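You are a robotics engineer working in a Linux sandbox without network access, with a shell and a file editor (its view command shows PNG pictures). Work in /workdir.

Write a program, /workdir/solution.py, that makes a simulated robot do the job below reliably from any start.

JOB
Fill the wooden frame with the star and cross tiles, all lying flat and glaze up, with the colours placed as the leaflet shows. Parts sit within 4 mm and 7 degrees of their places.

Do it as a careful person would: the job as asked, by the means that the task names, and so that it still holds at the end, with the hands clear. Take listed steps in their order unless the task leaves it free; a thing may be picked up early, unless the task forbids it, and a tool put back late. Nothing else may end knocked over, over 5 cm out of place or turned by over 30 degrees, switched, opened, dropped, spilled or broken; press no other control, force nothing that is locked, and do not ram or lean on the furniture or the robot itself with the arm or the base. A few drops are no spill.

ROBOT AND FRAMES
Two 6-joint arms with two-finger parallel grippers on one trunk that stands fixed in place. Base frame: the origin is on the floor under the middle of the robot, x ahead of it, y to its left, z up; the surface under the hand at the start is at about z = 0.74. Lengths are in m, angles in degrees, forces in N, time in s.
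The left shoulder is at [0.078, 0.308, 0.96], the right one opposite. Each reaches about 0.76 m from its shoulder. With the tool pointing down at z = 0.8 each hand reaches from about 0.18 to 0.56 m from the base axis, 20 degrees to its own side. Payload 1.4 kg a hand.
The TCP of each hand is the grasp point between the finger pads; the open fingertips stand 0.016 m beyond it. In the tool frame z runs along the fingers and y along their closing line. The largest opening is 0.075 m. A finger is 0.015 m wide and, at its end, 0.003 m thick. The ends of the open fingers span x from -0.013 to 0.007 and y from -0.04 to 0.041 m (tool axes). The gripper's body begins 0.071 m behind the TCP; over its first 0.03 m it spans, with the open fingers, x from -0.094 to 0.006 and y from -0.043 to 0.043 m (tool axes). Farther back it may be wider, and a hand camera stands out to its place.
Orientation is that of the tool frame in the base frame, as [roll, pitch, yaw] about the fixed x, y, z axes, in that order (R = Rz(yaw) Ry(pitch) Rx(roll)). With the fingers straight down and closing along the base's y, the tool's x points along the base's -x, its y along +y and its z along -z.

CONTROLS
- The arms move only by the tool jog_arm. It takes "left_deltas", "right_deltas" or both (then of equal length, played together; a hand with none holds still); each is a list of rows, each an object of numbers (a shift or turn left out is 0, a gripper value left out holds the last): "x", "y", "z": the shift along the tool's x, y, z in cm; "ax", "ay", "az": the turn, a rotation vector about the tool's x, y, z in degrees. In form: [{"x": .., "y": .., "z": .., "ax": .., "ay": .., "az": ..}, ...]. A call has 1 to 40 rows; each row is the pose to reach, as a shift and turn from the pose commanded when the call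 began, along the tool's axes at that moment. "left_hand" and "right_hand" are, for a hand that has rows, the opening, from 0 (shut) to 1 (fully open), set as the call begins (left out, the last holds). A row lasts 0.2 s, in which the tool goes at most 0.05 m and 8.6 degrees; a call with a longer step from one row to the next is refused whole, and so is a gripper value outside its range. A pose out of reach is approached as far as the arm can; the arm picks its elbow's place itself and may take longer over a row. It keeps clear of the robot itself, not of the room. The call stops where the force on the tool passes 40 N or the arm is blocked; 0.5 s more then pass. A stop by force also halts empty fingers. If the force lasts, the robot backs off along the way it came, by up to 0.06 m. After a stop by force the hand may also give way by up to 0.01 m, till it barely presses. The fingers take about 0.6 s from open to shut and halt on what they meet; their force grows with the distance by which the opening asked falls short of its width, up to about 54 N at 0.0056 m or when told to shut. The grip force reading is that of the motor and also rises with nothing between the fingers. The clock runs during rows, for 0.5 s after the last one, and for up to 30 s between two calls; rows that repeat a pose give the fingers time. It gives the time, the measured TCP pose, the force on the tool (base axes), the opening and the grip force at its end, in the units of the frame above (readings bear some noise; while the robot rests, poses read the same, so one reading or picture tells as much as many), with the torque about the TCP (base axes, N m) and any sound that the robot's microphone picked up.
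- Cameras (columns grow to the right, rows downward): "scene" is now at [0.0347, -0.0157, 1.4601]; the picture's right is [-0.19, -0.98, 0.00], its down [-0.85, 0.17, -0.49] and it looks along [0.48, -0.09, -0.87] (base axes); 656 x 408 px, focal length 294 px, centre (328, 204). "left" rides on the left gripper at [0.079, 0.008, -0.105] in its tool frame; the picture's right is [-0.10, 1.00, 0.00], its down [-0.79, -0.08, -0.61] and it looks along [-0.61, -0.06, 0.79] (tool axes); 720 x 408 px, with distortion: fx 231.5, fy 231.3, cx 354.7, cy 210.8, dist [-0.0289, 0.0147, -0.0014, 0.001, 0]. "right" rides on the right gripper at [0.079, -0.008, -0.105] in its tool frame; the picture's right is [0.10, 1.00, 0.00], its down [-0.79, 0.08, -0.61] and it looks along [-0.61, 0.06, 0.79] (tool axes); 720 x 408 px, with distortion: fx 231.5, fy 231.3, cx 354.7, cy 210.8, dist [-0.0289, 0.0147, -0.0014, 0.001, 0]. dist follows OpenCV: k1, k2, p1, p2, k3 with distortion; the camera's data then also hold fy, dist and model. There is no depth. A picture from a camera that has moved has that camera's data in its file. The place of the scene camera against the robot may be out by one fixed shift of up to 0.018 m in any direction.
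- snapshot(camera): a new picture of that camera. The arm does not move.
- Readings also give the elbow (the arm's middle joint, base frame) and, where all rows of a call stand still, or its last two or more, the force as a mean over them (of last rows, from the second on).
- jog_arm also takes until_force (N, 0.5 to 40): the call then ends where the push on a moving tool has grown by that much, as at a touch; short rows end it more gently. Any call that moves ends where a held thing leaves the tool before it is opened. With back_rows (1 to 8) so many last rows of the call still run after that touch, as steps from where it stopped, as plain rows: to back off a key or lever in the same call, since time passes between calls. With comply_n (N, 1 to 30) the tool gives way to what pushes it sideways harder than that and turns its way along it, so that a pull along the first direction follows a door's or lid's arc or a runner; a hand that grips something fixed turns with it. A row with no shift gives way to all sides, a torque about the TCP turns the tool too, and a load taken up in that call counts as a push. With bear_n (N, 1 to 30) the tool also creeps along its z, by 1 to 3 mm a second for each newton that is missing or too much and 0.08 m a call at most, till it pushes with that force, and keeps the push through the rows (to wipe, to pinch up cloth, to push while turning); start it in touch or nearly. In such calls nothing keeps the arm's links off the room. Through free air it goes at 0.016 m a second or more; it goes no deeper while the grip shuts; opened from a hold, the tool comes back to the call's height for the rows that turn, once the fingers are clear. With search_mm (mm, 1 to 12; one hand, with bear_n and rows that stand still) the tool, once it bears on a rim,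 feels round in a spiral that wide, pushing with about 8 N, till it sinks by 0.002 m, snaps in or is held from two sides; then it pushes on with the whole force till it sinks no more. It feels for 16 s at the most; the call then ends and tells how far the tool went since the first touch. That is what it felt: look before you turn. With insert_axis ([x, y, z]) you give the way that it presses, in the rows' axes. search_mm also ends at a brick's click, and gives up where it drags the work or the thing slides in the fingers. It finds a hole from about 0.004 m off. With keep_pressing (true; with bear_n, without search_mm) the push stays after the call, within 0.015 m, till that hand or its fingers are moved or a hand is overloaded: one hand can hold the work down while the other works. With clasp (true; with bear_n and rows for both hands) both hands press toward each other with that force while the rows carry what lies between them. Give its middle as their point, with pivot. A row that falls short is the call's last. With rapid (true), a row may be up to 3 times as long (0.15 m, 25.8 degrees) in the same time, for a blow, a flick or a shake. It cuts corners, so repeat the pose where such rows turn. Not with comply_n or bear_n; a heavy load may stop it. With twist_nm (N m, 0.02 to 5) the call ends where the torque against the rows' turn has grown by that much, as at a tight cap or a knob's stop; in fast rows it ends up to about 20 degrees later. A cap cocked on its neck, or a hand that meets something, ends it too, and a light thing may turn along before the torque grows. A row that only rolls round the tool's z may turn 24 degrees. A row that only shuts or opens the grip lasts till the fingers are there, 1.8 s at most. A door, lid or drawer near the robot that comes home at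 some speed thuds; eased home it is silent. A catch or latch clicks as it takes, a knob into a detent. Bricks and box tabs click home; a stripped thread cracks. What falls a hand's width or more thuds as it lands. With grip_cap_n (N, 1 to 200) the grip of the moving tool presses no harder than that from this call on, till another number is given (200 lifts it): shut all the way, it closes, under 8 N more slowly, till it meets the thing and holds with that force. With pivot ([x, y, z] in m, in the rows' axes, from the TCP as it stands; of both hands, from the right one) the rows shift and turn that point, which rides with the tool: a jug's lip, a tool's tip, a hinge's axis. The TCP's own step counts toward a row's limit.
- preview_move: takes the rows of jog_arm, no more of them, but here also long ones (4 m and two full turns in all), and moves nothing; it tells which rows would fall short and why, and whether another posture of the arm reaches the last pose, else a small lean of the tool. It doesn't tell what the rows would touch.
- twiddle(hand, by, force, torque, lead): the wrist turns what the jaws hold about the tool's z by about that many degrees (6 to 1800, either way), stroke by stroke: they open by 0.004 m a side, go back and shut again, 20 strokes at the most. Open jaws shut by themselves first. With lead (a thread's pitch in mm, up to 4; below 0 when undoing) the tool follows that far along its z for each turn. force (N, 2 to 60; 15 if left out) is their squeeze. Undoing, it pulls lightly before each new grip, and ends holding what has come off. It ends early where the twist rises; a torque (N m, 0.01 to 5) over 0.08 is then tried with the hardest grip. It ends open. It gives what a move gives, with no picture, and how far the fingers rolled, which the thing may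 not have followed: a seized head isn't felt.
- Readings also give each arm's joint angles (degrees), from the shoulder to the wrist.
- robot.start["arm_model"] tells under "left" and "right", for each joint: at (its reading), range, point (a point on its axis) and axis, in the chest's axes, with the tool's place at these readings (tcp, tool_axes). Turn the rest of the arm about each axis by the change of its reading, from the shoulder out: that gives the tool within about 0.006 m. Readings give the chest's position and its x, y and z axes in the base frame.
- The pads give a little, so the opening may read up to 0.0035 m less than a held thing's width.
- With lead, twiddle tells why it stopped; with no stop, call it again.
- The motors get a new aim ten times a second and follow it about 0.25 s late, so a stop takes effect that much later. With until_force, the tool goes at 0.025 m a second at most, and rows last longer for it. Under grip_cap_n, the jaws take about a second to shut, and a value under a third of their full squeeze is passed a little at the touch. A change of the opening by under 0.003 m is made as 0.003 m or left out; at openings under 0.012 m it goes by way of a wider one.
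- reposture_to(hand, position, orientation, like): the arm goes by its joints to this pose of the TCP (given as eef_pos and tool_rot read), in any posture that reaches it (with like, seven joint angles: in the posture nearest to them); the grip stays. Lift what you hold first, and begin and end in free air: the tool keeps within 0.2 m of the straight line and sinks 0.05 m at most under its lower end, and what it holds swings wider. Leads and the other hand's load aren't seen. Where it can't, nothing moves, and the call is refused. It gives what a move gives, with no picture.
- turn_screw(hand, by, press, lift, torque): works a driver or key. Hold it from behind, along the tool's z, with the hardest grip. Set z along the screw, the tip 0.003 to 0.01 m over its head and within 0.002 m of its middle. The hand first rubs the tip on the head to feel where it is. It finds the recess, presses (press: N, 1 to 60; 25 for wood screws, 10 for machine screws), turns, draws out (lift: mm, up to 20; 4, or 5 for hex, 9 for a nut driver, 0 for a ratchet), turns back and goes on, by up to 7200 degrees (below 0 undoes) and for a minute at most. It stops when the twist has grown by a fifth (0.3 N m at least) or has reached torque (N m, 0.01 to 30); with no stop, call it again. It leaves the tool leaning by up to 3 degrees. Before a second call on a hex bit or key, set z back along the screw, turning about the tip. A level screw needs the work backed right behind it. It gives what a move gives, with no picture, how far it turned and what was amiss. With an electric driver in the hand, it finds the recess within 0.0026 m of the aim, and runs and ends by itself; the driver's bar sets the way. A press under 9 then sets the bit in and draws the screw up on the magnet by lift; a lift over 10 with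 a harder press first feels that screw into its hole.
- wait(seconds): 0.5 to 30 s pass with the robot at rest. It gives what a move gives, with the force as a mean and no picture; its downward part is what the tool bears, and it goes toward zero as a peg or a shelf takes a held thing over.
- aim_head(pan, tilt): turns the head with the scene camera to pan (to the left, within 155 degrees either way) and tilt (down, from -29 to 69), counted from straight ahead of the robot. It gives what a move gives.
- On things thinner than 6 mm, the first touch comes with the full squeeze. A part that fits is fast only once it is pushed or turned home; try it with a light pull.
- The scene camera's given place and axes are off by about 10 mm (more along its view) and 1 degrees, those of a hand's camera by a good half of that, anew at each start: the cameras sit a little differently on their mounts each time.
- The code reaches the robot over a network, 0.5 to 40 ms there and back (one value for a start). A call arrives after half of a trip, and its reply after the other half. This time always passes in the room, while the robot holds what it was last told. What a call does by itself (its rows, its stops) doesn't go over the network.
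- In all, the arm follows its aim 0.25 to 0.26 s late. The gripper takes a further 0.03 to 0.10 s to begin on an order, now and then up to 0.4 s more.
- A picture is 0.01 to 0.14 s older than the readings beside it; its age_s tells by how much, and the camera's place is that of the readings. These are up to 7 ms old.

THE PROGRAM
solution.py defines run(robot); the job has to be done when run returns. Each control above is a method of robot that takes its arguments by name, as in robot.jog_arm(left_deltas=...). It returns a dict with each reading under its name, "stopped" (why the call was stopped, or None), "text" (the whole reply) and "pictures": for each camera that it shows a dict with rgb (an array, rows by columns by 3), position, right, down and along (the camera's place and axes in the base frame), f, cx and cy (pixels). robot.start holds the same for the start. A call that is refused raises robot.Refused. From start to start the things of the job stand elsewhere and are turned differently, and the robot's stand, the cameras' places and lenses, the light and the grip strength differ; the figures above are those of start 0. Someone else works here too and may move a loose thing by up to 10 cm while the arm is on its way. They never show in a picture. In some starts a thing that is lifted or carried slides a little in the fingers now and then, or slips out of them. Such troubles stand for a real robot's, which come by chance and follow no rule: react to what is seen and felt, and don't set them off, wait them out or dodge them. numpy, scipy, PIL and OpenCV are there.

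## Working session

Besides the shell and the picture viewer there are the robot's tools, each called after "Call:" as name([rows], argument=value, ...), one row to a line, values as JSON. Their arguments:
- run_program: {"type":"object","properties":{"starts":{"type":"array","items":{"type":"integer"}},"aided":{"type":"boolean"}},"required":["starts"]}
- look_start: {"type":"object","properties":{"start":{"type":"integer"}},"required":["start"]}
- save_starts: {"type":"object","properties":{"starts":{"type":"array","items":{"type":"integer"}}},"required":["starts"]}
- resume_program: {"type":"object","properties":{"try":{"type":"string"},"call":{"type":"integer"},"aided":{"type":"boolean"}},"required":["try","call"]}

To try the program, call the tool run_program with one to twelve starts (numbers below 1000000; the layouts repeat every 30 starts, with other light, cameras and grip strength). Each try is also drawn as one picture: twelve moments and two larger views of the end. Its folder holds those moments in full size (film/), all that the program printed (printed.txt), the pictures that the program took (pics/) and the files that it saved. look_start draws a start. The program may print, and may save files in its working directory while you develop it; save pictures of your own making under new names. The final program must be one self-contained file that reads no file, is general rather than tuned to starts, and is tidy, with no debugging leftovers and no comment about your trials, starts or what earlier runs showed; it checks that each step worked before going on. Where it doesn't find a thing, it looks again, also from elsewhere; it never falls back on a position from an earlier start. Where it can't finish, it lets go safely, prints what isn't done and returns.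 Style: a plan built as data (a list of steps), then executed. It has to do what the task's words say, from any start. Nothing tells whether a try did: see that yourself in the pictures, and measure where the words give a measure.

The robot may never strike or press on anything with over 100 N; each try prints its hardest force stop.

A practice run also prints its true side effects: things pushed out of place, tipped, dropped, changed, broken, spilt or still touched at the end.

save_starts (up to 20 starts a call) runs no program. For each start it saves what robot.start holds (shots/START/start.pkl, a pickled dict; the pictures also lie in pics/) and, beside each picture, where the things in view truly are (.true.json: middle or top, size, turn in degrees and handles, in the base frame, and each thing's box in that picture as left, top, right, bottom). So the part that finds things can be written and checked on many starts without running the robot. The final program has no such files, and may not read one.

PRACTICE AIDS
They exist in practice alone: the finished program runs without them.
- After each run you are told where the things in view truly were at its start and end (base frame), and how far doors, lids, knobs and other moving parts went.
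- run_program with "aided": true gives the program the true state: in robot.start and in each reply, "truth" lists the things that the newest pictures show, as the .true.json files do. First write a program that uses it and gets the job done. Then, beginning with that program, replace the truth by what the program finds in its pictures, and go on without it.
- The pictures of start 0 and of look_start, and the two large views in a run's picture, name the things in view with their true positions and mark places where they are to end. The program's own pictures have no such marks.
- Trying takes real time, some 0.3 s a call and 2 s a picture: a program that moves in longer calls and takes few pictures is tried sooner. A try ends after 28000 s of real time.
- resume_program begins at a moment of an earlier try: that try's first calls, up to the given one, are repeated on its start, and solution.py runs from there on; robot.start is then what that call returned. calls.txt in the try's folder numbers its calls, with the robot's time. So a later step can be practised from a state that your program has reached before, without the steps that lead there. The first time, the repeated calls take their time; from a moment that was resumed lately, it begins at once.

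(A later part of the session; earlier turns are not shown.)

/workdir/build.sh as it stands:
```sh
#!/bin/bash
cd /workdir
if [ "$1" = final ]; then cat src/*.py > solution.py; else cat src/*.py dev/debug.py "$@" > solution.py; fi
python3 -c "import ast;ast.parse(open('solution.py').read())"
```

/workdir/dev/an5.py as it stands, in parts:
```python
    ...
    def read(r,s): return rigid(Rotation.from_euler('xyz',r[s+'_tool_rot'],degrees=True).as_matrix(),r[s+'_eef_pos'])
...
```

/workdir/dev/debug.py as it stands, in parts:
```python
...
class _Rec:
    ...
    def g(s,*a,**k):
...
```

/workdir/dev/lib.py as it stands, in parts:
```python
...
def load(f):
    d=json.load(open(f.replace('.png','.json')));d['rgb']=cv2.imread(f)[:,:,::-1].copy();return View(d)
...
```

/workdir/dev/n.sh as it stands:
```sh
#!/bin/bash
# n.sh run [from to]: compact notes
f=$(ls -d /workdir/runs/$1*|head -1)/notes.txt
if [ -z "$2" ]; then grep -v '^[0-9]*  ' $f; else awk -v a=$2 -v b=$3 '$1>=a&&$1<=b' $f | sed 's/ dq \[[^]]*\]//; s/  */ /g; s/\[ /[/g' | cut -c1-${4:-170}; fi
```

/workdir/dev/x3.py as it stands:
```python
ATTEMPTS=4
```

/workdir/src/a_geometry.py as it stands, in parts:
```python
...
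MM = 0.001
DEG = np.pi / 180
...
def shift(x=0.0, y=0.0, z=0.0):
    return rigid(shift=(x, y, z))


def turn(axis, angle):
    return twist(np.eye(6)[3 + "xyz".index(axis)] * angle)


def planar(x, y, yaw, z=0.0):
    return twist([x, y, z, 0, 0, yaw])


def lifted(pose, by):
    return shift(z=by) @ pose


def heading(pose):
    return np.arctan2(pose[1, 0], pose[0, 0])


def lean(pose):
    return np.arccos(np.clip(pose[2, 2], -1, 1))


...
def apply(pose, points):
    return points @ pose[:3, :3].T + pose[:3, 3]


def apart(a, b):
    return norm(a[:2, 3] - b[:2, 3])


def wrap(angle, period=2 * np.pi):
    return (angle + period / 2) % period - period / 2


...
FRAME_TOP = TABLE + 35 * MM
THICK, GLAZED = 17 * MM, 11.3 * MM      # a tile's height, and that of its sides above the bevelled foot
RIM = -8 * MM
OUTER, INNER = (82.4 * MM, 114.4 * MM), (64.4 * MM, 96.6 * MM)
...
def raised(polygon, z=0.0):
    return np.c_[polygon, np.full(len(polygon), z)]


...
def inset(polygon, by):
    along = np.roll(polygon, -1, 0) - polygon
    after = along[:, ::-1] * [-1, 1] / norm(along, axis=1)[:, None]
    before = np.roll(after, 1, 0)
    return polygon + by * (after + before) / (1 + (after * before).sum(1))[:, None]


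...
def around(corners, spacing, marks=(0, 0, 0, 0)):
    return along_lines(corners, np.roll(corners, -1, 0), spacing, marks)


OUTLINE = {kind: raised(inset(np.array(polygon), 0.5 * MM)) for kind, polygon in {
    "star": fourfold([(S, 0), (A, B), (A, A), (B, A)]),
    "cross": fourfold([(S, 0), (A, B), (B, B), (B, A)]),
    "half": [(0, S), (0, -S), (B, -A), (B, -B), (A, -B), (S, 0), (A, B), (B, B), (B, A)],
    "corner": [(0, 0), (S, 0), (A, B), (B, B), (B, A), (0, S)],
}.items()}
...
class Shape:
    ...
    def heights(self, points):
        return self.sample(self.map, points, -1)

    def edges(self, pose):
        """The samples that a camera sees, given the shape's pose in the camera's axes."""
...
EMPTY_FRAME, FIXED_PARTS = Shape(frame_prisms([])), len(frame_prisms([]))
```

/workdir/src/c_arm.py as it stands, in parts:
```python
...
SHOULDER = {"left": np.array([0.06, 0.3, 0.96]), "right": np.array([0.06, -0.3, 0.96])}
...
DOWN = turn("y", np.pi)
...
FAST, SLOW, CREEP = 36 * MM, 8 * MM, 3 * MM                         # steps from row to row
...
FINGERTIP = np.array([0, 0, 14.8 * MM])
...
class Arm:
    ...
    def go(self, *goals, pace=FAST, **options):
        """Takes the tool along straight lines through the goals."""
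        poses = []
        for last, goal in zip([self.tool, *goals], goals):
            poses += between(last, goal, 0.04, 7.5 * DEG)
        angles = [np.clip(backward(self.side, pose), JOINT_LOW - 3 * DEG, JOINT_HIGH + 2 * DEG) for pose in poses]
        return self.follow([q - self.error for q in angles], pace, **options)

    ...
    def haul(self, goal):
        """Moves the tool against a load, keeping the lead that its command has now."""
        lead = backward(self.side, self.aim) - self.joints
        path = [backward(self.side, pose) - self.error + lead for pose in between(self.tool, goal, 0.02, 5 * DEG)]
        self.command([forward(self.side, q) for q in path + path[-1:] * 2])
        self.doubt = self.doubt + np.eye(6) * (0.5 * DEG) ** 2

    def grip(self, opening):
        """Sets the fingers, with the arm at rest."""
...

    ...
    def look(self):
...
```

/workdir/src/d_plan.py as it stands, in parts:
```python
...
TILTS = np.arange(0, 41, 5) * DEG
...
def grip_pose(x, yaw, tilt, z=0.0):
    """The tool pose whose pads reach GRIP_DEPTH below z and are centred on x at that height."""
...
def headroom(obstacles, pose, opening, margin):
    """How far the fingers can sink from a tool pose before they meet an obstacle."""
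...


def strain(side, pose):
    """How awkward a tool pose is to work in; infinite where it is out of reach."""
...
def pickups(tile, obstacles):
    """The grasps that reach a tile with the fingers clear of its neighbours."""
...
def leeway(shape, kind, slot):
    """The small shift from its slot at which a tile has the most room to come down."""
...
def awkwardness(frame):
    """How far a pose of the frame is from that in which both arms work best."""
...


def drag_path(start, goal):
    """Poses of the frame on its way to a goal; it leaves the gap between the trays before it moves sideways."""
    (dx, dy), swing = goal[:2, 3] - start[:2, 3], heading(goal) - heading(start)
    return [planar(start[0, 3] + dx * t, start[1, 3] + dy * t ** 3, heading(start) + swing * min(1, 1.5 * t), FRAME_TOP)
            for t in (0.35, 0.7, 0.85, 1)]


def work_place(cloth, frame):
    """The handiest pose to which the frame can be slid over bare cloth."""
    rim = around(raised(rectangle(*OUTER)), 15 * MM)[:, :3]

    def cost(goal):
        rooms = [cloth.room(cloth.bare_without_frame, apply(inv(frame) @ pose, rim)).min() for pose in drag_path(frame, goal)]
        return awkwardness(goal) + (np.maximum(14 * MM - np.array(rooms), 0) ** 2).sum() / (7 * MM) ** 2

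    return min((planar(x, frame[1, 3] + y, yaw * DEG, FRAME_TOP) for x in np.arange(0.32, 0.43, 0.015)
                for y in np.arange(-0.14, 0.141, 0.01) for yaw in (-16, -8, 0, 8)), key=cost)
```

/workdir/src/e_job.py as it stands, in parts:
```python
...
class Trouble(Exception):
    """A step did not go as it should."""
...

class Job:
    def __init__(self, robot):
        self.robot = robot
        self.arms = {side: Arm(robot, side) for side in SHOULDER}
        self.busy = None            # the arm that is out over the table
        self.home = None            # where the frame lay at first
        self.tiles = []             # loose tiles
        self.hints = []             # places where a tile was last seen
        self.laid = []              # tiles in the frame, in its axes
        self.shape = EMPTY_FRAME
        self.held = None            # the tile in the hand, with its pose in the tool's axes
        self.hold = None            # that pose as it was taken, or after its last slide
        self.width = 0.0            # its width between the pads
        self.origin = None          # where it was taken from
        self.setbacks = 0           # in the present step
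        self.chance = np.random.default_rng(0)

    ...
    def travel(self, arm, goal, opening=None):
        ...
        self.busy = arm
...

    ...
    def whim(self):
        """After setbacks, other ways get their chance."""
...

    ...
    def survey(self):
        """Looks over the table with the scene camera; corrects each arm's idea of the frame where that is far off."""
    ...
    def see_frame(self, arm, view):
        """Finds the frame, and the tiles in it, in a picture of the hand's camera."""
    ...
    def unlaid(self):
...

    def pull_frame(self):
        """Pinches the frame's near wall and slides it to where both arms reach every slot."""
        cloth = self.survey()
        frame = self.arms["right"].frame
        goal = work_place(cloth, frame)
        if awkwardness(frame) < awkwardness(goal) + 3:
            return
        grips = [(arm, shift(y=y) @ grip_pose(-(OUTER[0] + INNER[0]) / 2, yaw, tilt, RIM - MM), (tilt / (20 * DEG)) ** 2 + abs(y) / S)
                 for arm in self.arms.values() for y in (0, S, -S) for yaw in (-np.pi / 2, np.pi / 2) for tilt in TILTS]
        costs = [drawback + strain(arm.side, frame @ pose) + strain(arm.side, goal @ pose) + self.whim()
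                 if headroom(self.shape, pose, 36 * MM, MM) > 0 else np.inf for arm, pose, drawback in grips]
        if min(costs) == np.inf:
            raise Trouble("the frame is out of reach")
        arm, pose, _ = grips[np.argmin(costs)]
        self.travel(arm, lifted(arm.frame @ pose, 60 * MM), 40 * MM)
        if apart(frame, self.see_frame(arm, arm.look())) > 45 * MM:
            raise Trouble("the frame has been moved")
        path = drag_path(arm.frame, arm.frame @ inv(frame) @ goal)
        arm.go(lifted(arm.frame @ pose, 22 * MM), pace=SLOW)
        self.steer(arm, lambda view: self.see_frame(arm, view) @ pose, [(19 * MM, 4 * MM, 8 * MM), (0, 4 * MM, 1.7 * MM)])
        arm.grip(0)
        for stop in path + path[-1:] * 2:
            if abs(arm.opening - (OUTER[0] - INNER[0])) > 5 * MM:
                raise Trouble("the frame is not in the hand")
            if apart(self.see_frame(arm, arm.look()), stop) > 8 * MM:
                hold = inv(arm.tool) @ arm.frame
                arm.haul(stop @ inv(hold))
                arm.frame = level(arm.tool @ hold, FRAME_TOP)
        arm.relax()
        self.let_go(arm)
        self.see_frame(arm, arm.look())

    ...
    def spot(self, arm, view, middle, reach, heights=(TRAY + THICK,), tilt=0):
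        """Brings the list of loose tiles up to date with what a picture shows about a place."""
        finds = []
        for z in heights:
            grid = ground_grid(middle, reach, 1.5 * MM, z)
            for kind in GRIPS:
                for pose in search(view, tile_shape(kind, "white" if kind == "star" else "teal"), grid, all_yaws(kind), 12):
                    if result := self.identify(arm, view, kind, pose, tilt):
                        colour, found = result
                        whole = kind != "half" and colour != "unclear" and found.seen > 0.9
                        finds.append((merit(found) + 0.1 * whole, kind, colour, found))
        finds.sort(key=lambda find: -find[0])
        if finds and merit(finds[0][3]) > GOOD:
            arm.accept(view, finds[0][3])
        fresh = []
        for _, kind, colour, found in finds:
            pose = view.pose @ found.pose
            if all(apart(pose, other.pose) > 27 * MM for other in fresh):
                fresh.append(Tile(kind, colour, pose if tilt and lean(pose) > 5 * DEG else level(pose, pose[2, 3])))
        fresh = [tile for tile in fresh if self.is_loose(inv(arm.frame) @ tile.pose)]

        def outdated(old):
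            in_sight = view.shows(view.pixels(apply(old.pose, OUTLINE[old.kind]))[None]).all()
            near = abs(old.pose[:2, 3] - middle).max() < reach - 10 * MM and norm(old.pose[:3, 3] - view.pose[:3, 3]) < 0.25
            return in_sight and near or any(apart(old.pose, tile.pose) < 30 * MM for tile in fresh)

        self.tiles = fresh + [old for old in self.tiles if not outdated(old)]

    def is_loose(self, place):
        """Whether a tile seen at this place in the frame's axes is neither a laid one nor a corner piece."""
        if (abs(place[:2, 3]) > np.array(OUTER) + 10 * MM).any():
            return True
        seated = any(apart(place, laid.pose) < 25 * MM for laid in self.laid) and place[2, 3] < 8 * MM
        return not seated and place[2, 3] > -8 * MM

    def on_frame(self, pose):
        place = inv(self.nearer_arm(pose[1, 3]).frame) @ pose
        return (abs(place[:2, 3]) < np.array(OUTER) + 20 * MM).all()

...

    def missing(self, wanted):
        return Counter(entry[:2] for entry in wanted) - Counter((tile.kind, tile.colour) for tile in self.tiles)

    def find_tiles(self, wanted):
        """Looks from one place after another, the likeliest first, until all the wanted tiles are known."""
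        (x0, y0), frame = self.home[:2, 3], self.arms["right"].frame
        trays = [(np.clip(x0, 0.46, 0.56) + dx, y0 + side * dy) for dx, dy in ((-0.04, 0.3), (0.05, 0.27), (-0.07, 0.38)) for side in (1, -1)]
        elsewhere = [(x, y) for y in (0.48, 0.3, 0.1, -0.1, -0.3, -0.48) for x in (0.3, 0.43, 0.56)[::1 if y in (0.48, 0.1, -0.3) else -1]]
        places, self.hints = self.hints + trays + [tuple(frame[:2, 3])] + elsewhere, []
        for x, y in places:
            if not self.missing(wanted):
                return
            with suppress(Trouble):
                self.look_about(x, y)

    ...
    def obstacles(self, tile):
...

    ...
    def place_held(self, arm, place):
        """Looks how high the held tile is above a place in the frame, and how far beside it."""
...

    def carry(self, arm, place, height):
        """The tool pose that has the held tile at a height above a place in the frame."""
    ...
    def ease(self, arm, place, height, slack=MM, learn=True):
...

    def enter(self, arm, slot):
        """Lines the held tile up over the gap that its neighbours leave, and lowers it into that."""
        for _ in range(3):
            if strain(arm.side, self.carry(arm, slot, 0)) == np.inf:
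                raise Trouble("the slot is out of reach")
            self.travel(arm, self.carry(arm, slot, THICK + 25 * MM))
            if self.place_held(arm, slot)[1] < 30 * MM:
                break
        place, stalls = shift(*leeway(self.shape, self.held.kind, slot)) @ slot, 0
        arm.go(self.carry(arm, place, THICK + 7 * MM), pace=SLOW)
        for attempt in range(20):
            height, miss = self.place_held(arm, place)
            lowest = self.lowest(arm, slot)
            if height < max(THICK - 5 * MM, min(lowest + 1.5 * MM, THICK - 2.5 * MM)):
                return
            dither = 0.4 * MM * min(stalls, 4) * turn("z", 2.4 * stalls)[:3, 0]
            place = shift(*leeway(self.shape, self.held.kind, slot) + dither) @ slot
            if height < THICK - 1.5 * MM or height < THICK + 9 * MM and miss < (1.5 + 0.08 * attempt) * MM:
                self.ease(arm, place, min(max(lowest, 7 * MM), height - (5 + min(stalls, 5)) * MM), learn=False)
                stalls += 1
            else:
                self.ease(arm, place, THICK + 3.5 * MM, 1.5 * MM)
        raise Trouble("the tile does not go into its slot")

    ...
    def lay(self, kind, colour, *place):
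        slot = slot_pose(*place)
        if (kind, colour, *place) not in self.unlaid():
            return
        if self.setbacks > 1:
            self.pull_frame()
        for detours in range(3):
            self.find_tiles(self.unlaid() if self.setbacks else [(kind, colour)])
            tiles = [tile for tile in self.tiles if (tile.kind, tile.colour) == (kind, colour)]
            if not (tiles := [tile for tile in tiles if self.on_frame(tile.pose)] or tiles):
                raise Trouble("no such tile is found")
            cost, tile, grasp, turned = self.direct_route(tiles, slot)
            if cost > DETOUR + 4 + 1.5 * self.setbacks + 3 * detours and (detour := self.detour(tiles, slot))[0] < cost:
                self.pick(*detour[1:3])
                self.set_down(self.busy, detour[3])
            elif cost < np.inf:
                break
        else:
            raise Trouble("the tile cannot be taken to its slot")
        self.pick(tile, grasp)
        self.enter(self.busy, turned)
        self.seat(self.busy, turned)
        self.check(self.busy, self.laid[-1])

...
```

```bash
cd /workdir; cp -r src dev/src_v4; python3 - <<'E'
import re
p='src/e_job.py';s=open(p).read()
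def sub(a,b,c=1):
    global s
    assert s.count(a)>=1,a
    s=s.replace(a,b)
sub('''        """Pinches the frame's near wall and slides it to where both arms reach every slot."""
        cloth = self.survey()
        frame = self.arms["right"].frame
        goal = work_place(cloth, frame)
        if awkwardness(frame) < awkwardness(goal) + 3:
            return
        grips = [(arm, shift(y=y) @ grip_pose(-(OUTER[0] + INNER[0]) / 2, yaw, tilt, RIM - MM), (tilt / (20 * DEG)) ** 2 + abs(y) / S)
                 for arm in self.arms.values() for y in (0, S, -S) for yaw in (-np.pi / 2, np.pi / 2) for tilt in TILTS]
        costs = [drawback + strain(arm.side, frame @ pose) + strain(arm.side, goal @ pose) + self.whim()
                 if headroom(self.shape, pose, 36 * MM, MM) > 0 else np.inf for arm, pose, drawback in grips]
        if min(costs) == np.inf:
            raise Trouble("the frame is out of reach")
        arm, pose, _ = grips[np.argmin(costs)]
        self.travel(arm, lifted(arm.frame @ pose, 60 * MM), 40 * MM)
        if apart(frame, self.see_frame(arm, arm.look())) > 45 * MM:
            raise Trouble("the frame has been moved")
        path = drag_path(arm.frame, arm.frame @ inv(frame) @ goal)
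''','''        """Pinches a wall of the frame and slides it to where both arms reach every slot."""
        cloth = self.survey()
        frame, goal = cloth.frame, work_place(cloth)
        grips = [(drawback + strain(arm.side, arm.frame @ pose) + strain(arm.side, goal @ pose) + self.whim(), arm, pose)
                 for pose, drawback in wall_grips(self.shape) for arm in self.arms.values()]
        cost, arm, pose = min(grips, key=lambda grip: grip[0], default=(np.inf, None, None))
        if awkwardness(frame) > awkwardness(goal) + 3 and cost < np.inf:
            self.drag(arm, pose, goal)
        self.placed = self.arms["right"].frame

    def drag(self, arm, pose, goal):
        expected = arm.frame
        self.travel(arm, lifted(arm.frame @ pose, 60 * MM), 40 * MM)
        if apart(expected, self.see_frame(arm, arm.look())) > 45 * MM:
            raise Trouble("the frame has been moved")
        path = drag_path(arm.frame, goal)
''')
sub('''                arm.haul(stop @ inv(hold))''','''                arm.haul(lifted(stop, -MM) @ inv(hold))''')
sub('''        self.home = None            # where the frame lay at first
''','''        self.home = None            # where the frame lay at first
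        self.placed = None          # where it was put for the work
''')
sub('''        fresh = [tile for tile in fresh if self.is_loose(inv(arm.frame) @ tile.pose)]
''','''        fresh = [tile for tile in fresh if self.is_loose(arm, tile)]
''')
a=s.index('    def is_loose(');b=s.index('    def on_frame(')
s=s[:a]+'''    def is_loose(self, arm, tile):
        """Whether a tile that is seen is neither a laid one nor made up of the frame's own edges."""
        if self.on_frame(tile.pose):
            elsewhere = [other for other in self.tiles if not self.on_frame(other.pose)]
            if (tile.kind, tile.colour) not in lacking(self.unlaid(), elsewhere):
                return False
        foot = apply(inv(arm.frame) @ tile.pose, around(raised(inset(OUTLINE[tile.kind][:, :2], 3 * MM), -THICK), 3 * MM)[:, :3])
        return np.mean(self.shape.heights(foot)[:, 0] > foot[:, 2] + 7 * MM) < 0.15

'''+s[b:]
sub('''    def missing(self, wanted):
        return Counter(entry[:2] for entry in wanted) - Counter((tile.kind, tile.colour) for tile in self.tiles)

''','')
sub('if not self.missing(wanted):','if not lacking(wanted, self.tiles):')
sub('''class Job:
''','''def lacking(wanted, tiles):
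    return Counter(entry[:2] for entry in wanted) - Counter((tile.kind, tile.colour) for tile in tiles)


class Job:
''')
a=s.index('        place, stalls = shift(*leeway');b=s.index('        raise Trouble("the tile does not go into its slot")')
s=s[:a]+'''        place, stalls, poked = shift(*leeway(self.shape, self.held.kind, slot)) @ slot, 0, None
        arm.go(self.carry(arm, place, THICK + 7 * MM), pace=SLOW)
        for attempt in range(24):
            height, miss = self.place_held(arm, place)
            lowest = self.lowest(arm, slot)
            if height < max(THICK - 5 * MM, min(lowest + 1.5 * MM, THICK - 2.5 * MM)):
                return
            if stalled := poked is not None and poked - height < 0.8 * MM:
                self.correct_range(arm, THICK - height)
                stalls += 1
            dither = 0.7 * MM * min(max(stalls - 1, 0), 3) * turn("z", 2.4 * stalls)[:3, 0]
            place = shift(*leeway(self.shape, self.held.kind, slot) + dither) @ slot
            if not stalled and (poked or height < THICK + 9 * MM and miss < (1.5 + 0.05 * attempt) * MM):
                self.ease(arm, place, min(max(lowest, 7 * MM), height - 9 * MM), learn=False)
                poked = height
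            else:
                self.ease(arm, place, THICK + 3.5 * MM, 1.5 * MM)
                poked = None
'''+s[b:]
sub('''    def enter(self, arm, slot):''','''    def correct_range(self, arm, rise):
        """Shifts the held tile along the line of sight, where pictures are least sure, so that it gets higher by rise."""
        pose = arm.tool @ self.held.pose
        sight = (pose - arm.tool @ arm.camera)[:3, 3]
        self.hold = self.held.pose = inv(arm.tool) @ shift(*sight * np.clip(rise, -4 * MM, 4 * MM) / sight[2]) @ pose

    def enter(self, arm, slot):''')
sub('''        if self.setbacks > 1:
            self.pull_frame()
''','''        if self.setbacks > 2 or apart(self.placed, self.arms["right"].frame) > 50 * MM:
            self.pull_frame()
''')
sub('''            if not (tiles := [tile for tile in tiles if self.on_frame(tile.pose)] or tiles):
                raise Trouble("no such tile is found")
''','''            if not tiles:
                raise Trouble("no such tile is found")
            tiles = [tile for tile in tiles if self.on_frame(tile.pose) and any(pickups(tile, self.obstacles(tile)))] or tiles
''')
open(p,'w').write(s)

p='src/d_plan.py';s=open(p).read()
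sub('''def work_place(cloth, frame):
    """The handiest pose to which the frame can be slid over bare cloth."""
    rim = around''','''def work_place(cloth):
    """The handiest pose to which the frame can be slid over bare cloth."""
    frame, rim = cloth.frame, around''')
sub('''def drag_path(''','''def wall_grips(shape):
    """Tool poses, in the frame's axes, that pinch a wall where no tile is in the way; each with its drawback."""
    x, y = np.add(OUTER, INNER) / 2
    places = [planar(side * x, k * S, np.pi / 2) for side in (1, -1) for k in (0, 1, -1)]
    places += [planar(k * S / 2, side * y, 0) for side in (1, -1) for k in (0, -1)]
    grips = [(place @ grip_pose(0, yaw, tilt, RIM - MM), (tilt / (20 * DEG)) ** 2 + (place[1, 3] / (40 * MM)) ** 2)
             for place in places for yaw in (0, np.pi) for tilt in TILTS]
    return [grip for grip in grips if headroom(shape, grip[0], 36 * MM, MM) > 0]


def drag_path(''')
open(p,'w').write(s)
E
grep -n "poked or" src/e_job.py
cat > dev/t22.py <<'E'
# wall grips over all layouts, with frame displaced
exec(open('/workdir/dev/lib.py').read())
G=wall_grips(EMPTY_FRAME);print(len(G))
for s in range(30):
    T=json.load(open(glob.glob(f'/workdir/shots/{s}/pics/*scene.true.json')[0]));T=T if isinstance(T,list) else T.get('things',T)
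    fr=[t for t in T if t['name']=='tile frame']
    if not fr: print(s,'none');continue
    out=[]
    for dx in (0,.025,.06,.1):
        f=planar(fr[0]['centre'][0]+dx,fr[0]['centre'][1],wrap((fr[0]['yaw']+90)*DEG,np.pi),FRAME_TOP);goal=planar(.335,f[1,3]/2,-8*DEG,FRAME_TOP)
        c,side,p=min(((d+strain(side,f@p)+strain(side,goal@p),side,p) for p,d in G for side in SHOULDER),key=lambda g:g[0])
        out.append('%5.1f %s(%3.0f %4.0f) t%2.0f'%(c,side[0],*apply(p,FINGERTIP)[:2]*1e3,lean(p@DOWN)/DEG))
    print(s,np.round(fr[0]['centre'][:2],2),'%4.0f'%(heading(f)/DEG),' | '.join(out))
E
python3 dev/t22.py
```

```text
432:            if not stalled and (poked or height < THICK + 9 * MM and miss < (1.5 + 0.05 * attempt) * MM):
180
0 [ 0.46 -0.07]   15   0.7 r(-73   -2) t 0 |   0.7 r(-73   -2) t 0 |   0.8 r(-73   -2) t 0 |   1.0 r(-73   -1) t 5
1 [ 0.45 -0.02]  -14   0.4 r(-73   -1) t 5 |   0.5 r(-73   -1) t 5 |   0.7 r(-73   -1) t10 |   1.2 r(-73    0) t15
2 [ 0.54 -0.12]   -8   0.6 r(-73   -1) t 5 |   0.8 r(-73   -1) t 5 |   1.4 r(-73    0) t15 |   3.4 r(-73  -31) t25
3 [0.5  0.04]  -13   0.8 l(-73    2) t 0 |   0.9 l(-73    2) t 0 |   1.2 l(-73    1) t 5 |   3.5 r(-73  -31) t30
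4 [0.49 0.08]   -2   0.7 l(-73    2) t 0 |   0.7 l(-73    2) t 0 |   0.9 l(-73    1) t 5 |   1.5 l(-73    1) t10
5 [ 0.47 -0.03]  -32   0.4 r(-73   -1) t 5 |   0.5 r(-73   -1) t10 |   0.9 r(-73    0) t15 |   1.6 r(-73    1) t20
6 [0.58 0.02]   22   2.1 l(-73   32) t15 |   2.9 l(-73   31) t25 |   4.0 l(-73   31) t30 |   6.2 l(-73   30) t40
7 [ 0.58 -0.16]   14   1.0 r(-73   -2) t 0 |   1.2 r(-73   -2) t 0 |  10.1 r(-15  106) t30 |  11.7 r(-14  106) t40
8 [0.52 0.06]    8   0.7 l(-73    1) t 5 |   0.9 l(-73    1) t 5 |   1.5 l(-73   -0) t15 |   3.2 l(-73   31) t25
9 [ 0.46 -0.09]   12   0.7 r(-73   -2) t 0 |   0.7 r(-73   -2) t 0 |   0.8 r(-73   -2) t 0 |   1.0 r(-73   -2) t 0
10 [0.49 0.  ]    8   0.7 l(-73    1) t 5 |   0.9 r(-73   -1) t 5 |   1.5 r(-73    0) t15 |   2.7 l(-73   31) t20
11 [ 0.5  -0.09]  -29   0.4 r(-73   -1) t 5 |   0.5 r(-73   -1) t 5 |   0.9 r(-73   -1) t10 |   1.6 r(-73    1) t20
12 [ 0.51 -0.07]    3   0.7 r(-73   -2) t 0 |   0.7 r(-73   -1) t 5 |   1.0 r(-73   -1) t 5 |   2.8 r(-73    1) t25
13 [0.52 0.04]  -18   0.9 l(-73    2) t 0 |   1.0 l(-73    2) t 0 |   1.5 l(-73    1) t 5 |   4.3 r(-73  -30) t35
14 [ 0.52 -0.05]  -30   0.6 r(-73   -1) t10 |   1.0 r(-73    0) t15 |   1.6 r(-73    1) t20 |   2.7 r(-73  -31) t25
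15 [0.48 0.06]  -14   0.8 l(-73    2) t 0 |   0.8 l(-73    2) t 0 |   1.0 l(-73    2) t 0 |   1.4 l(-73    1) t 5
16 [0.49 0.02]   14   0.6 l(-73    1) t 5 |   0.8 l(-73    1) t10 |   1.3 l(-73   -0) t15 |   2.4 l(-73   -1) t25
17 [ 0.5  -0.14]   35   1.8 r(-73   -2) t 0 |   1.9 r(-73   -2) t 0 |   2.2 r(-73   -2) t 0 |   2.5 r(-73   30) t 0
18 [ 0.5  -0.08]   25   0.9 r(-73   -2) t 0 |   1.0 r(-73   -2) t 0 |   1.1 r(-73   -2) t 0 |   1.8 r(-73   -2) t 0
19 [ 0.54 -0.07]    7   0.8 r(-73   -1) t 5 |   1.0 r(-73   -1) t 5 |   2.6 r(-73    1) t20 |  10.8 r(  2 -106) t35
20 [ 0.5  -0.14]   10   0.7 r(-73   -2) t 0 |   0.8 r(-73   -2) t 0 |   0.9 r(-73   -2) t 0 |   1.2 r(-73   -1) t 5
21 [0.46 0.02]  -15   0.5 r(-73   -1) t 5 |   0.7 r(-73   -1) t10 |   0.9 l(-73    2) t 0 |   1.3 l(-73    1) t 5
22 [0.5  0.05]   23   0.6 l(-73    1) t 5 |   0.8 l(-73    1) t10 |   1.4 l(-73   -0) t15 |   2.4 l(-73   31) t20
23 [ 0.49 -0.02]    8   0.7 r(-73   -1) t 5 |   0.8 r(-73   -1) t 5 |   1.2 r(-73   -1) t10 |   3.1 l(-73   31) t25
24 [ 0.62 -0.01]   -6   3.7 r(-73  -31) t30 |   5.5 r(-73  -30) t35 |  15.2 l(-14  106) t40 |   inf l( 73   -2) t 0
25 [ 0.57 -0.06]   22   1.3 r(-73   -2) t 0 |   3.8 l(-73   31) t30 |   5.4 l(-73   30) t40 |   inf l( 73   -2) t 0
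26 [0.5  0.05]   20   0.6 l(-73    1) t 5 |   0.7 l(-73    1) t 5 |   1.2 l(-73   -0) t15 |   2.1 l(-73   32) t15
27 [ 0.49 -0.09]    0   0.6 r(-73   -2) t 0 |   0.6 r(-73   -2) t 0 |   0.7 r(-73   -1) t 5 |   1.1 r(-73   -1) t10
28 [ 0.46 -0.01]  -14   0.5 r(-73   -1) t 5 |   0.5 r(-73   -1) t 5 |   0.8 r(-73   -1) t10 |   1.5 r(-73    1) t20
29 [ 0.46 -0.03]    7   0.6 r(-73   -2) t 0 |   0.7 r(-73   -1) t 5 |   0.8 r(-73   -1) t 5 |   1.4 r(-73    0) t15
```

```bash
cd /workdir; ./build.sh dev/x3.py
```

```text
(no output)
```

Call:
run_program(starts=[24,17,4], aided=true)

```text
start 24: the program ran to its end; ended at 839 s after 513 calls; force stops 0; side effects: none; picture: runs/023_start24/film.png
truly, at the start (base frame, m): tile frame middle [0.616, -0.014, 0.757], turned -96.0 degrees; blue star tile middle [0.471, 0.18, 0.754], turned -85.0 degrees; yellow star tile middle [0.548, 0.276, 0.754], turned -59.0 degrees; cross tile middle [0.648, 0.238, 0.754], turned -65.0 degrees; yellow star tile middle [0.463, 0.268, 0.754], turned -46.0 degrees; white star tile middle [0.556, 0.188, 0.754], turned -33.0 degrees; white star tile middle [0.54, 0.364, 0.754], turned -72.0 degrees; blue star tile middle [0.456, 0.356, 0.754], turned -20.0 degrees; half cross tile middle [0.49, -0.264, 0.754], turned -83.0 degrees; cross tile middle [0.656, -0.3, 0.754], turned -98.0 degrees; half cross tile middle [0.497, -0.444, 0.754], turned -96.0 degrees; half cross tile middle [0.493, -0.35, 0.754], turned -18.0 degrees; half cross tile middle [0.548, -0.438, 0.754], turned 87.0 degrees; half cross tile middle [0.555, -0.354, 0.754], turned 102.0 degrees; half cross tile middle [0.556, -0.269, 0.754], turned 177.0 degrees; yellow t-shirt middle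 [0.451, -0.659, 0.773], its own corners (two of the hem, then the upper outer ends) [[0.387, -0.654, 0.741], [0.425, -0.664, 0.741], [0.476, -0.752, 0.741], [0.401, -0.58, 0.741]], the middle of its top edge [0.548, -0.675, 0.741], 22% lying open
truly, at the end (base frame, m): tile frame middle [0.338, -0.03, 0.757], turned -99.0 degrees; blue star tile middle [0.471, 0.18, 0.754], turned -85.0 degrees; yellow star tile middle [0.548, 0.276, 0.754], turned -59.0 degrees; cross tile middle [0.341, 0.004, 0.766], turned -103.0 degrees; yellow star tile middle [0.38, 0.029, 0.766], turned -55.0 degrees; white star tile middle [0.556, 0.188, 0.754], turned -33.0 degrees; white star tile middle [0.371, -0.035, 0.766], turned -99.0 degrees; blue star tile middle [0.361, -0.097, 0.766], turned -54.0 degrees; half cross tile middle [0.324, -0.109, 0.766], turned -8.0 degrees; cross tile middle [0.678, -0.296, 0.754], turned -100.0 degrees; half cross tile middle [0.382, -0.069, 0.766], turned 81.0 degrees; half cross tile middle [0.392, -0.006, 0.766], turned 81.0 degrees; half cross tile middle [0.548, -0.438, 0.754], turned 87.0 degrees; half cross tile middle [0.555, -0.354, 0.754], turned 102.0 degrees; half cross tile middle [0.349, 0.049, 0.766], turned 172.0 degrees; yellow t-shirt middle [0.451, -0.659, 0.773], its own corners (two of the hem, then the upper outer ends) [[0.387, -0.654, 0.741], [0.425, -0.664, 0.741], [0.476, -0.752, 0.741], [0.401, -0.58, 0.741]], the middle of its top edge [0.548, -0.675, 0.741], 22% lying open
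Setback in pull_frame(): the frame is not in the hand
Setback in pull_frame(): the frame is not in the hand
Setback in pull_frame(): the fingers did not get down to their place
Setback in lay('cross', 'teal', 0, -1, 0): the tile is not in the hand
Setback in lay('cross', 'teal', 0, -1, 0): the tile is not in the hand
Setback in lay('cross', 'teal', 0, -1, 0): the tile is not in the hand
Setback in lay('cross', 'teal', 0, -1, 0): the tile is not in the hand
Not done: stopped at lay('cross', 'teal', 0, -1, 0); tiles not laid: [('cross', 'teal', 0, -1, 0), ('star', 'blue', -1, 2, 0), ('star', 'white', -1, 0, 0), ('star', 'yellow', -1, -2, 0), ('half', 'teal', -2, 1, 0), ('half', 'teal', -2, -1, 0)]

start 17: the program ran to its end; ended at 812 s after 513 calls; force stops 0; side effects: none; picture: runs/023_start17/film.png
truly, at the start (base frame, m): tile frame middle [0.5, -0.137, 0.757], turned -55.0 degrees; blue star tile middle [0.394, 0.112, 0.754], turned -96.0 degrees; yellow star tile middle [0.488, 0.191, 0.754], turned -70.0 degrees; cross tile middle [0.578, 0.135, 0.754], turned -76.0 degrees; yellow star tile middle [0.403, 0.2, 0.754], turned -57.0 degrees; white star tile middle [0.479, 0.104, 0.754], turned -44.0 degrees; white star tile middle [0.497, 0.279, 0.754], turned -83.0 degrees; blue star tile middle [0.413, 0.288, 0.754], turned -31.0 degrees; half cross tile middle [0.375, -0.377, 0.754], turned -84.0 degrees; cross tile middle [0.539, -0.418, 0.754], turned -99.0 degrees; half cross tile middle [0.377, -0.557, 0.754], turned -97.0 degrees; half cross tile middle [0.376, -0.463, 0.754], turned -19.0 degrees; half cross tile middle [0.429, -0.553, 0.754], turned 86.0 degrees; half cross tile middle [0.438, -0.469, 0.754], turned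 101.0 degrees; half cross tile middle [0.441, -0.384, 0.754], turned 176.0 degrees; left tile tray middle [0.536, 0.186, 0.747], turned -96.0 degrees
truly, at the end (base frame, m): tile frame middle [0.327, -0.073, 0.757], turned -101.0 degrees; blue star tile middle [0.346, -0.143, 0.766], turned -147.0 degrees; yellow star tile middle [0.282, -0.13, 0.766], turned -146.0 degrees; cross tile middle [0.321, -0.103, 0.766], turned -101.0 degrees; yellow star tile middle [0.369, -0.016, 0.766], turned -56.0 degrees; white star tile middle [0.295, -0.066, 0.766], turned -101.0 degrees; white star tile middle [0.358, -0.079, 0.766], turned -102.0 degrees; blue star tile middle [0.307, -0.004, 0.766], turned -56.0 degrees; half cross tile middle [0.311, -0.152, 0.766], turned -11.0 degrees; cross tile middle [0.332, -0.041, 0.766], turned -11.0 degrees; half cross tile middle [0.368, -0.115, 0.766], turned 79.0 degrees; half cross tile middle [0.381, -0.051, 0.766], turned 79.0 degrees; half cross tile middle [0.272, -0.095, 0.766], turned -101.0 degrees; half cross tile middle [0.286, -0.032, 0.766], turned -101.0 degrees; half cross tile middle [0.341, 0.005, 0.766], turned 169.0 degrees; right tile tray middle [0.498, -0.465, 0.747], turned -89.0 degrees
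Setback in lay('half', 'teal', 0, 3, -90): things have changed about the tile
Setback in lay('star', 'blue', 1, -2, 0): things have changed about the tile

start 4: the program ran to its end; ended at 805 s after 515 calls; force stops 0; side effects: none; picture: runs/023_start4/film.png
truly, at the start (base frame, m): tile frame middle [0.489, 0.08, 0.757], turned -92.0 degrees; blue star tile middle [0.405, 0.307, 0.754], turned -92.0 degrees; yellow star tile middle [0.493, 0.392, 0.754], turned -66.0 degrees; cross tile middle [0.587, 0.342, 0.754], turned -72.0 degrees; yellow star tile middle [0.408, 0.396, 0.754], turned -53.0 degrees; white star tile middle [0.49, 0.304, 0.754], turned -40.0 degrees; white star tile middle [0.497, 0.481, 0.754], turned -79.0 degrees; blue star tile middle [0.412, 0.484, 0.754], turned -27.0 degrees; half cross tile middle [0.386, -0.181, 0.754], turned -86.0 degrees; cross tile middle [0.55, -0.227, 0.754], turned -101.0 degrees; half cross tile middle [0.384, -0.362, 0.754], turned -99.0 degrees; half cross tile middle [0.385, -0.267, 0.754], turned -21.0 degrees; half cross tile middle [0.435, -0.359, 0.754], turned 84.0 degrees; half cross tile middle [0.446, -0.275, 0.754], turned 99.0 degrees; half cross tile middle [0.452, -0.19, 0.754], turned 174.0 degrees; yellow t-shirt middle [0.351, -0.559, 0.773], its own corners (two of the hem, then the upper outer ends) [[0.287, -0.554, 0.741], [0.325, -0.564, 0.741], [0.376, -0.652, 0.741], [0.301, -0.48, 0.741]], the middle of its top edge [0.448, -0.575, 0.741], 22% lying open
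truly, at the end (base frame, m): tile frame middle [0.354, 0.056, 0.757], turned -97.0 degrees; blue star tile middle [0.33, 0.125, 0.766], turned -142.0 degrees; yellow star tile middle [0.314, -0.004, 0.766], turned -98.0 degrees; cross tile middle [0.35, 0.025, 0.766], turned -97.0 degrees; yellow star tile middle [0.394, 0.116, 0.766], turned -98.0 degrees; white star tile middle [0.386, 0.052, 0.766], turned -53.0 degrees; white star tile middle [0.322, 0.061, 0.766], turned -143.0 degrees; blue star tile middle [0.379, -0.011, 0.766], turned -98.0 degrees; half cross tile middle [0.344, -0.023, 0.766], turned -7.0 degrees; cross tile middle [0.357, 0.089, 0.766], turned -97.0 degrees; half cross tile middle [0.398, 0.018, 0.766], turned 82.0 degrees; half cross tile middle [0.406, 0.081, 0.766], turned 82.0 degrees; half cross tile middle [0.31, 0.094, 0.766], turned -97.0 degrees; half cross tile middle [0.302, 0.031, 0.766], turned -97.0 degrees; half cross tile middle [0.363, 0.136, 0.766], turned 173.0 degrees; yellow t-shirt middle [0.351, -0.559, 0.773], its own corners (two of the hem, then the upper outer ends) [[0.287, -0.554, 0.741], [0.325, -0.564, 0.741], [0.376, -0.652, 0.741], [0.301, -0.48, 0.741]], the middle of its top edge [0.448, -0.575, 0.741], 22% lying open
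Setback in pull_frame(): the frame is not in the hand
Setback in lay('half', 'teal', -2, 1, 0): the frame is not where it was
```

```bash
cd /workdir; ls runs/023_start24; dev/n.sh 023_start24 0 110 150 | grep -v ' move' | cut -c1-150 | awk '$1>21'; dev/n.sh 023_start24 | awk '$1>110' | cut -c1-170
```

```text
calls.txt
film
film.png
log.pkl
notes.txt
pics
printed.txt
solution.py
22 SURVEY (638 5 775.0 -5.3)
22 WORK PLACE (335 -5 775.0 -8.0)
24 frame (619 -4 775.0 -5.4) sc 0.78 seen 0.71 
26 frame (622 -4 775.0 -5.7) sc 0.70 seen 0.74 
28 frame (621 -4 775.0 -5.7) sc 0.70 seen 0.75 
30 frame (621 -3 775.0 -5.6) sc 0.66 seen 0.75 
32 frame (621 -3 775.0 -5.8) sc 0.63 seen 0.69 
33 !!! stopped in row 8 (right hand): the held thing left the tool; the commanded pose is now the measured one []
33 !!! text ['stopped in row 8 (right hand): the held thing left the tool; the commanded pose is now the measured one']
41 SURVEY (610 -4 775.0 -9.1)
41 WORK PLACE (335 -4 775.0 -8.0)
43 frame (589 -2 775.0 -8.3) sc 0.73 seen 0.68 
45 frame (589 -1 775.0 -8.6) sc 0.72 seen 0.75 
47 frame (590 -1 775.0 -8.6) sc 0.72 seen 0.74 
49 frame (590 -2 775.0 -8.6) sc 0.70 seen 0.71 
51 frame (590 -2 775.0 -8.6) sc 0.66 seen 0.65 
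53 frame (558 1 775.0 -10.6) sc 0.69 seen 0.71 
54 !!! stopped in row 4 (right hand): the held thing left the tool; the commanded pose is now the measured one []
54 !!! text ['stopped in row 4 (right hand): the held thing left the tool; the commanded pose is now the measured one']
62 SURVEY (564 -10 775.0 -12.3)
62 WORK PLACE (335 0 775.0 -8.0)
64 frame (564 -2 775.0 -11.5) sc 0.74 seen 0.80 
66 frame (564 -2 775.0 -11.4) sc 0.71 seen 0.67 
68 frame (564 -2 775.0 -11.4) sc 0.72 seen 0.67 
70 frame (564 -2 775.0 -11.2) sc 0.73 seen 0.63 
72 frame (565 -2 775.0 -11.1) sc 0.72 seen 0.64 
74 frame (565 -2 775.0 -11.2) sc 0.69 seen 0.66 
76 frame (564 -2 775.0 -11.2) sc 0.70 seen 0.65 
78 frame (564 -2 775.0 -11.2) sc 0.69 seen 0.65 
80 frame (564 -2 775.0 -11.1) sc 0.69 seen 0.64 
82 frame (564 -2 775.0 -11.0) sc 0.69 seen 0.66 
84 frame (565 -2 775.0 -10.9) sc 0.71 seen 0.64 
86 frame (564 -2 775.0 -10.9) sc 0.70 seen 0.65 
88 frame (564 -2 775.0 -10.9) sc 0.68 seen 0.64 
89 TROUBLE in steer the fingers did not get down to their place sc 0.68
96 SURVEY (564 -10 775.0 -12.3)
96 WORK PLACE (335 0 775.0 -8.0)
98 frame (555 -14 775.0 -12.3) sc 0.70 seen 0.58 
100 frame (555 -14 775.0 -12.7) sc 0.76 seen 0.55 
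102 frame (555 -14 775.0 -12.7) sc 0.69 seen 0.54 
104 frame (555 -15 775.0 -12.8) sc 0.70 seen 0.54 
106 frame (555 -15 775.0 -12.7) sc 0.69 seen 0.45 
108 frame (527 -10 775.0 -12.1) sc 0.70 seen 0.52 
110 frame (407 -9 775.0 -8.9) sc 0.73 seen 0.54 
113 !!! None ["right hand out of reach, approached as far as the arm can: row 2 (row 2: the arm would meet the robot's body; short by 0.003 m and 0.0 degrees)"]
141 ROUTE 1.0
141 PICK right half teal (510 -358 758.7 71.6) tilt 10 w 31 op 51 cost 0.1 q [-6 52 77 41 92 13]
156 INSERT (64 32 0.0 180.0) aside [-1.0 -0.0] q [ 44  51  75  44  83 -38]
162 SEAT lowest 1.3 snug [-1.1  0.0]
168 MEASURE half (64 32 0.0 180.0) [-0.3  1.4  0.0  0.0  0.0 -0.8]  T[-0.4  1.1 -0.5  0.0] sc 0.82
168 ROUTE 1.4
168 PICK right half teal (494 -438 759.0 -5.7) tilt 5 w 31 op 51 cost 0.8 q [-20  57  68  54  95  75]
183 INSERT (64 -32 0.0 180.0) aside [-1.0 -0.0] q [ 40  44  88  44  88 -40]
193 SEAT lowest 1.3 snug [-1.1  0.0]
201 MEASURE half (64 -32 0.0 180.0) [-0.4 -0.6  0.0  0.0  0.0 -0.2]  T[-1.3 -0.5 -0.5  0.0] sc 0.84
201 ROUTE 1.9
201 PICK right half teal (574 -243 758.3 -93.0) tilt 15 w 31 op 51 cost 0.3 q [ 5 61 60 44 92  7]
212 INSERT (0 96 0.0 -90.0) aside [-0.0 -1.0] q [ 51  50  78  44 102  60]
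218 SEAT lowest 1.3 snug [-1.1  0.0]
228 MEASURE half (0 96 0.0 -90.0) [ 0.2 -1.4  0.0  0.0  0.0  0.0]  T[ 0.7 -1.5 -0.5  0.0] sc 0.75
228 ROUTE 0.5
228 PICK left star yellow (463 290 761.3 2.4) tilt 5 w 55 op 75 cost 0.1 q [-3 45 90 40 92 17]
242 INSERT (32 64 0.0 0.0) aside [-0.5 -1.0] q [-38  46  86  44  90  -5]
250 SEAT lowest 8.1 snug [0.8 0.8]
258 MEASURE star (32 64 0.0 0.0) [ 0.5 -0.2  0.0  0.0  0.0  0.3]  T[ 0.3 -0.3 -0.5  0.0] sc 0.89
258 ROUTE 0.8
258 PICK left star white (538 388 761.6 21.1) tilt 10 w 55 op 75 cost 0.2 q [10 59 64 48 92 11]
273 INSERT (32 0 0.0 0.0) aside [-1.5 -0.8] q [-43  51  76  44  89 -14]
287 SEAT lowest 9.8 snug [1.1 0.0]
291 MEASURE star (32 0 0.0 0.0) [ 0.6 -0.7  0.0  0.0  0.0 -0.4]  T[ 1.4 -0.8 -0.5  0.0] sc 0.88
291 ROUTE 1.2
291 PICK left star blue (454 377 759.4 28.5) tilt 15 w 55 op 75 cost 0.1 q [ 11  37 105  23  91   5]
302 INSERT (32 -64 0.0 0.0) aside [-1.5  0.2] q [-48  57  64  45  85 -21]
310 SEAT lowest 13.5 snug [1.1 0.0]
322 MEASURE star (32 -64 0.0 0.0) [-2.4  2.3  5.5 -0.6 -1.4 -0.3]  T[ 1.1  1.6 -0.5  0.0] sc 0.49 0.62
324 MEASURE star (32 -64 0.0 0.0) [ 0.6  1.2  0.0  0.0  0.0 -0.1]  T[ 1.1  1.6 -0.5  0.0] sc 0.62 0.71
324 ROUTE 1.3
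324 PICK right half teal (488 -255 758.2 7.2) tilt 5 w 31 op 51 cost 0.8 q [ 3 50 81 48 95 85]
334 INSERT (0 -96 0.0 90.0) aside [-0.8  0.7] q [ 33  36 102  37  93  37]
344 SEAT lowest 8.7 snug [-0.8 -0.8]
350 MEASURE half (0 -96 0.0 90.0) [ 0.0 -1.4  0.0  0.0  0.0  0.4]  T[ 0.2  1.5 -0.5  0.0] sc 0.65 0.63
350 ROUTE 5.2
350 PICK left cross teal (659 273 758.9 28.3) tilt 30 w 45 op 65 cost 2.3 q [-1 70 46 35 98 13]
364 INSERT (0 32 0.0 0.0) aside [-0.8  0.2] q [-43  27 121   3  95   9]
374 SEAT lowest 9.0 snug [1.1 0.0]
382 MEASURE cross (0 32 0.0 0.0) [-0.5  1.8  0.0  0.0  0.0 -0.6]  T[-2.4  2.0 -0.5  0.0] sc 0.75
382 ROUTE 7.4
382 PICK right cross teal (665 -293 758.1 82.3) tilt 40 w 45 op 65 cost 2.1 q [ -4  67  55  26  65 -34]
395 TROUBLE in see_held the tile is not in the hand sc 0.68
440 ROUTE 8.4
440 PICK right cross teal (678 -287 763.1 79.7) tilt 40 w 45 op 65 cost 2.5 q [ -3  70  48  29  67 -31]
461 TROUBLE in see_held the tile is not in the hand sc 0.70
467 ROUTE 9.1
467 PICK right cross teal (672 -289 761.2 80.1) tilt 40 w 45 op 65 cost 2.2 q [ -4  68  52  27  66 -32]
477 TROUBLE in see_held the tile is not in the hand sc 0.69
484 SURVEY (356 -14 775.0 -8.1)
484 WORK PLACE (365 -4 775.0 -8.0)
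486 ROUTE 10.6
486 PICK right cross teal (672 -290 762.8 80.7) tilt 40 w 45 op 65 cost 2.2 q [ -4  68  51  28  66 -32]
508 TROUBLE in see_held the tile is not in the hand sc 0.70
END real time 839 clock 838.9 calls 513
```

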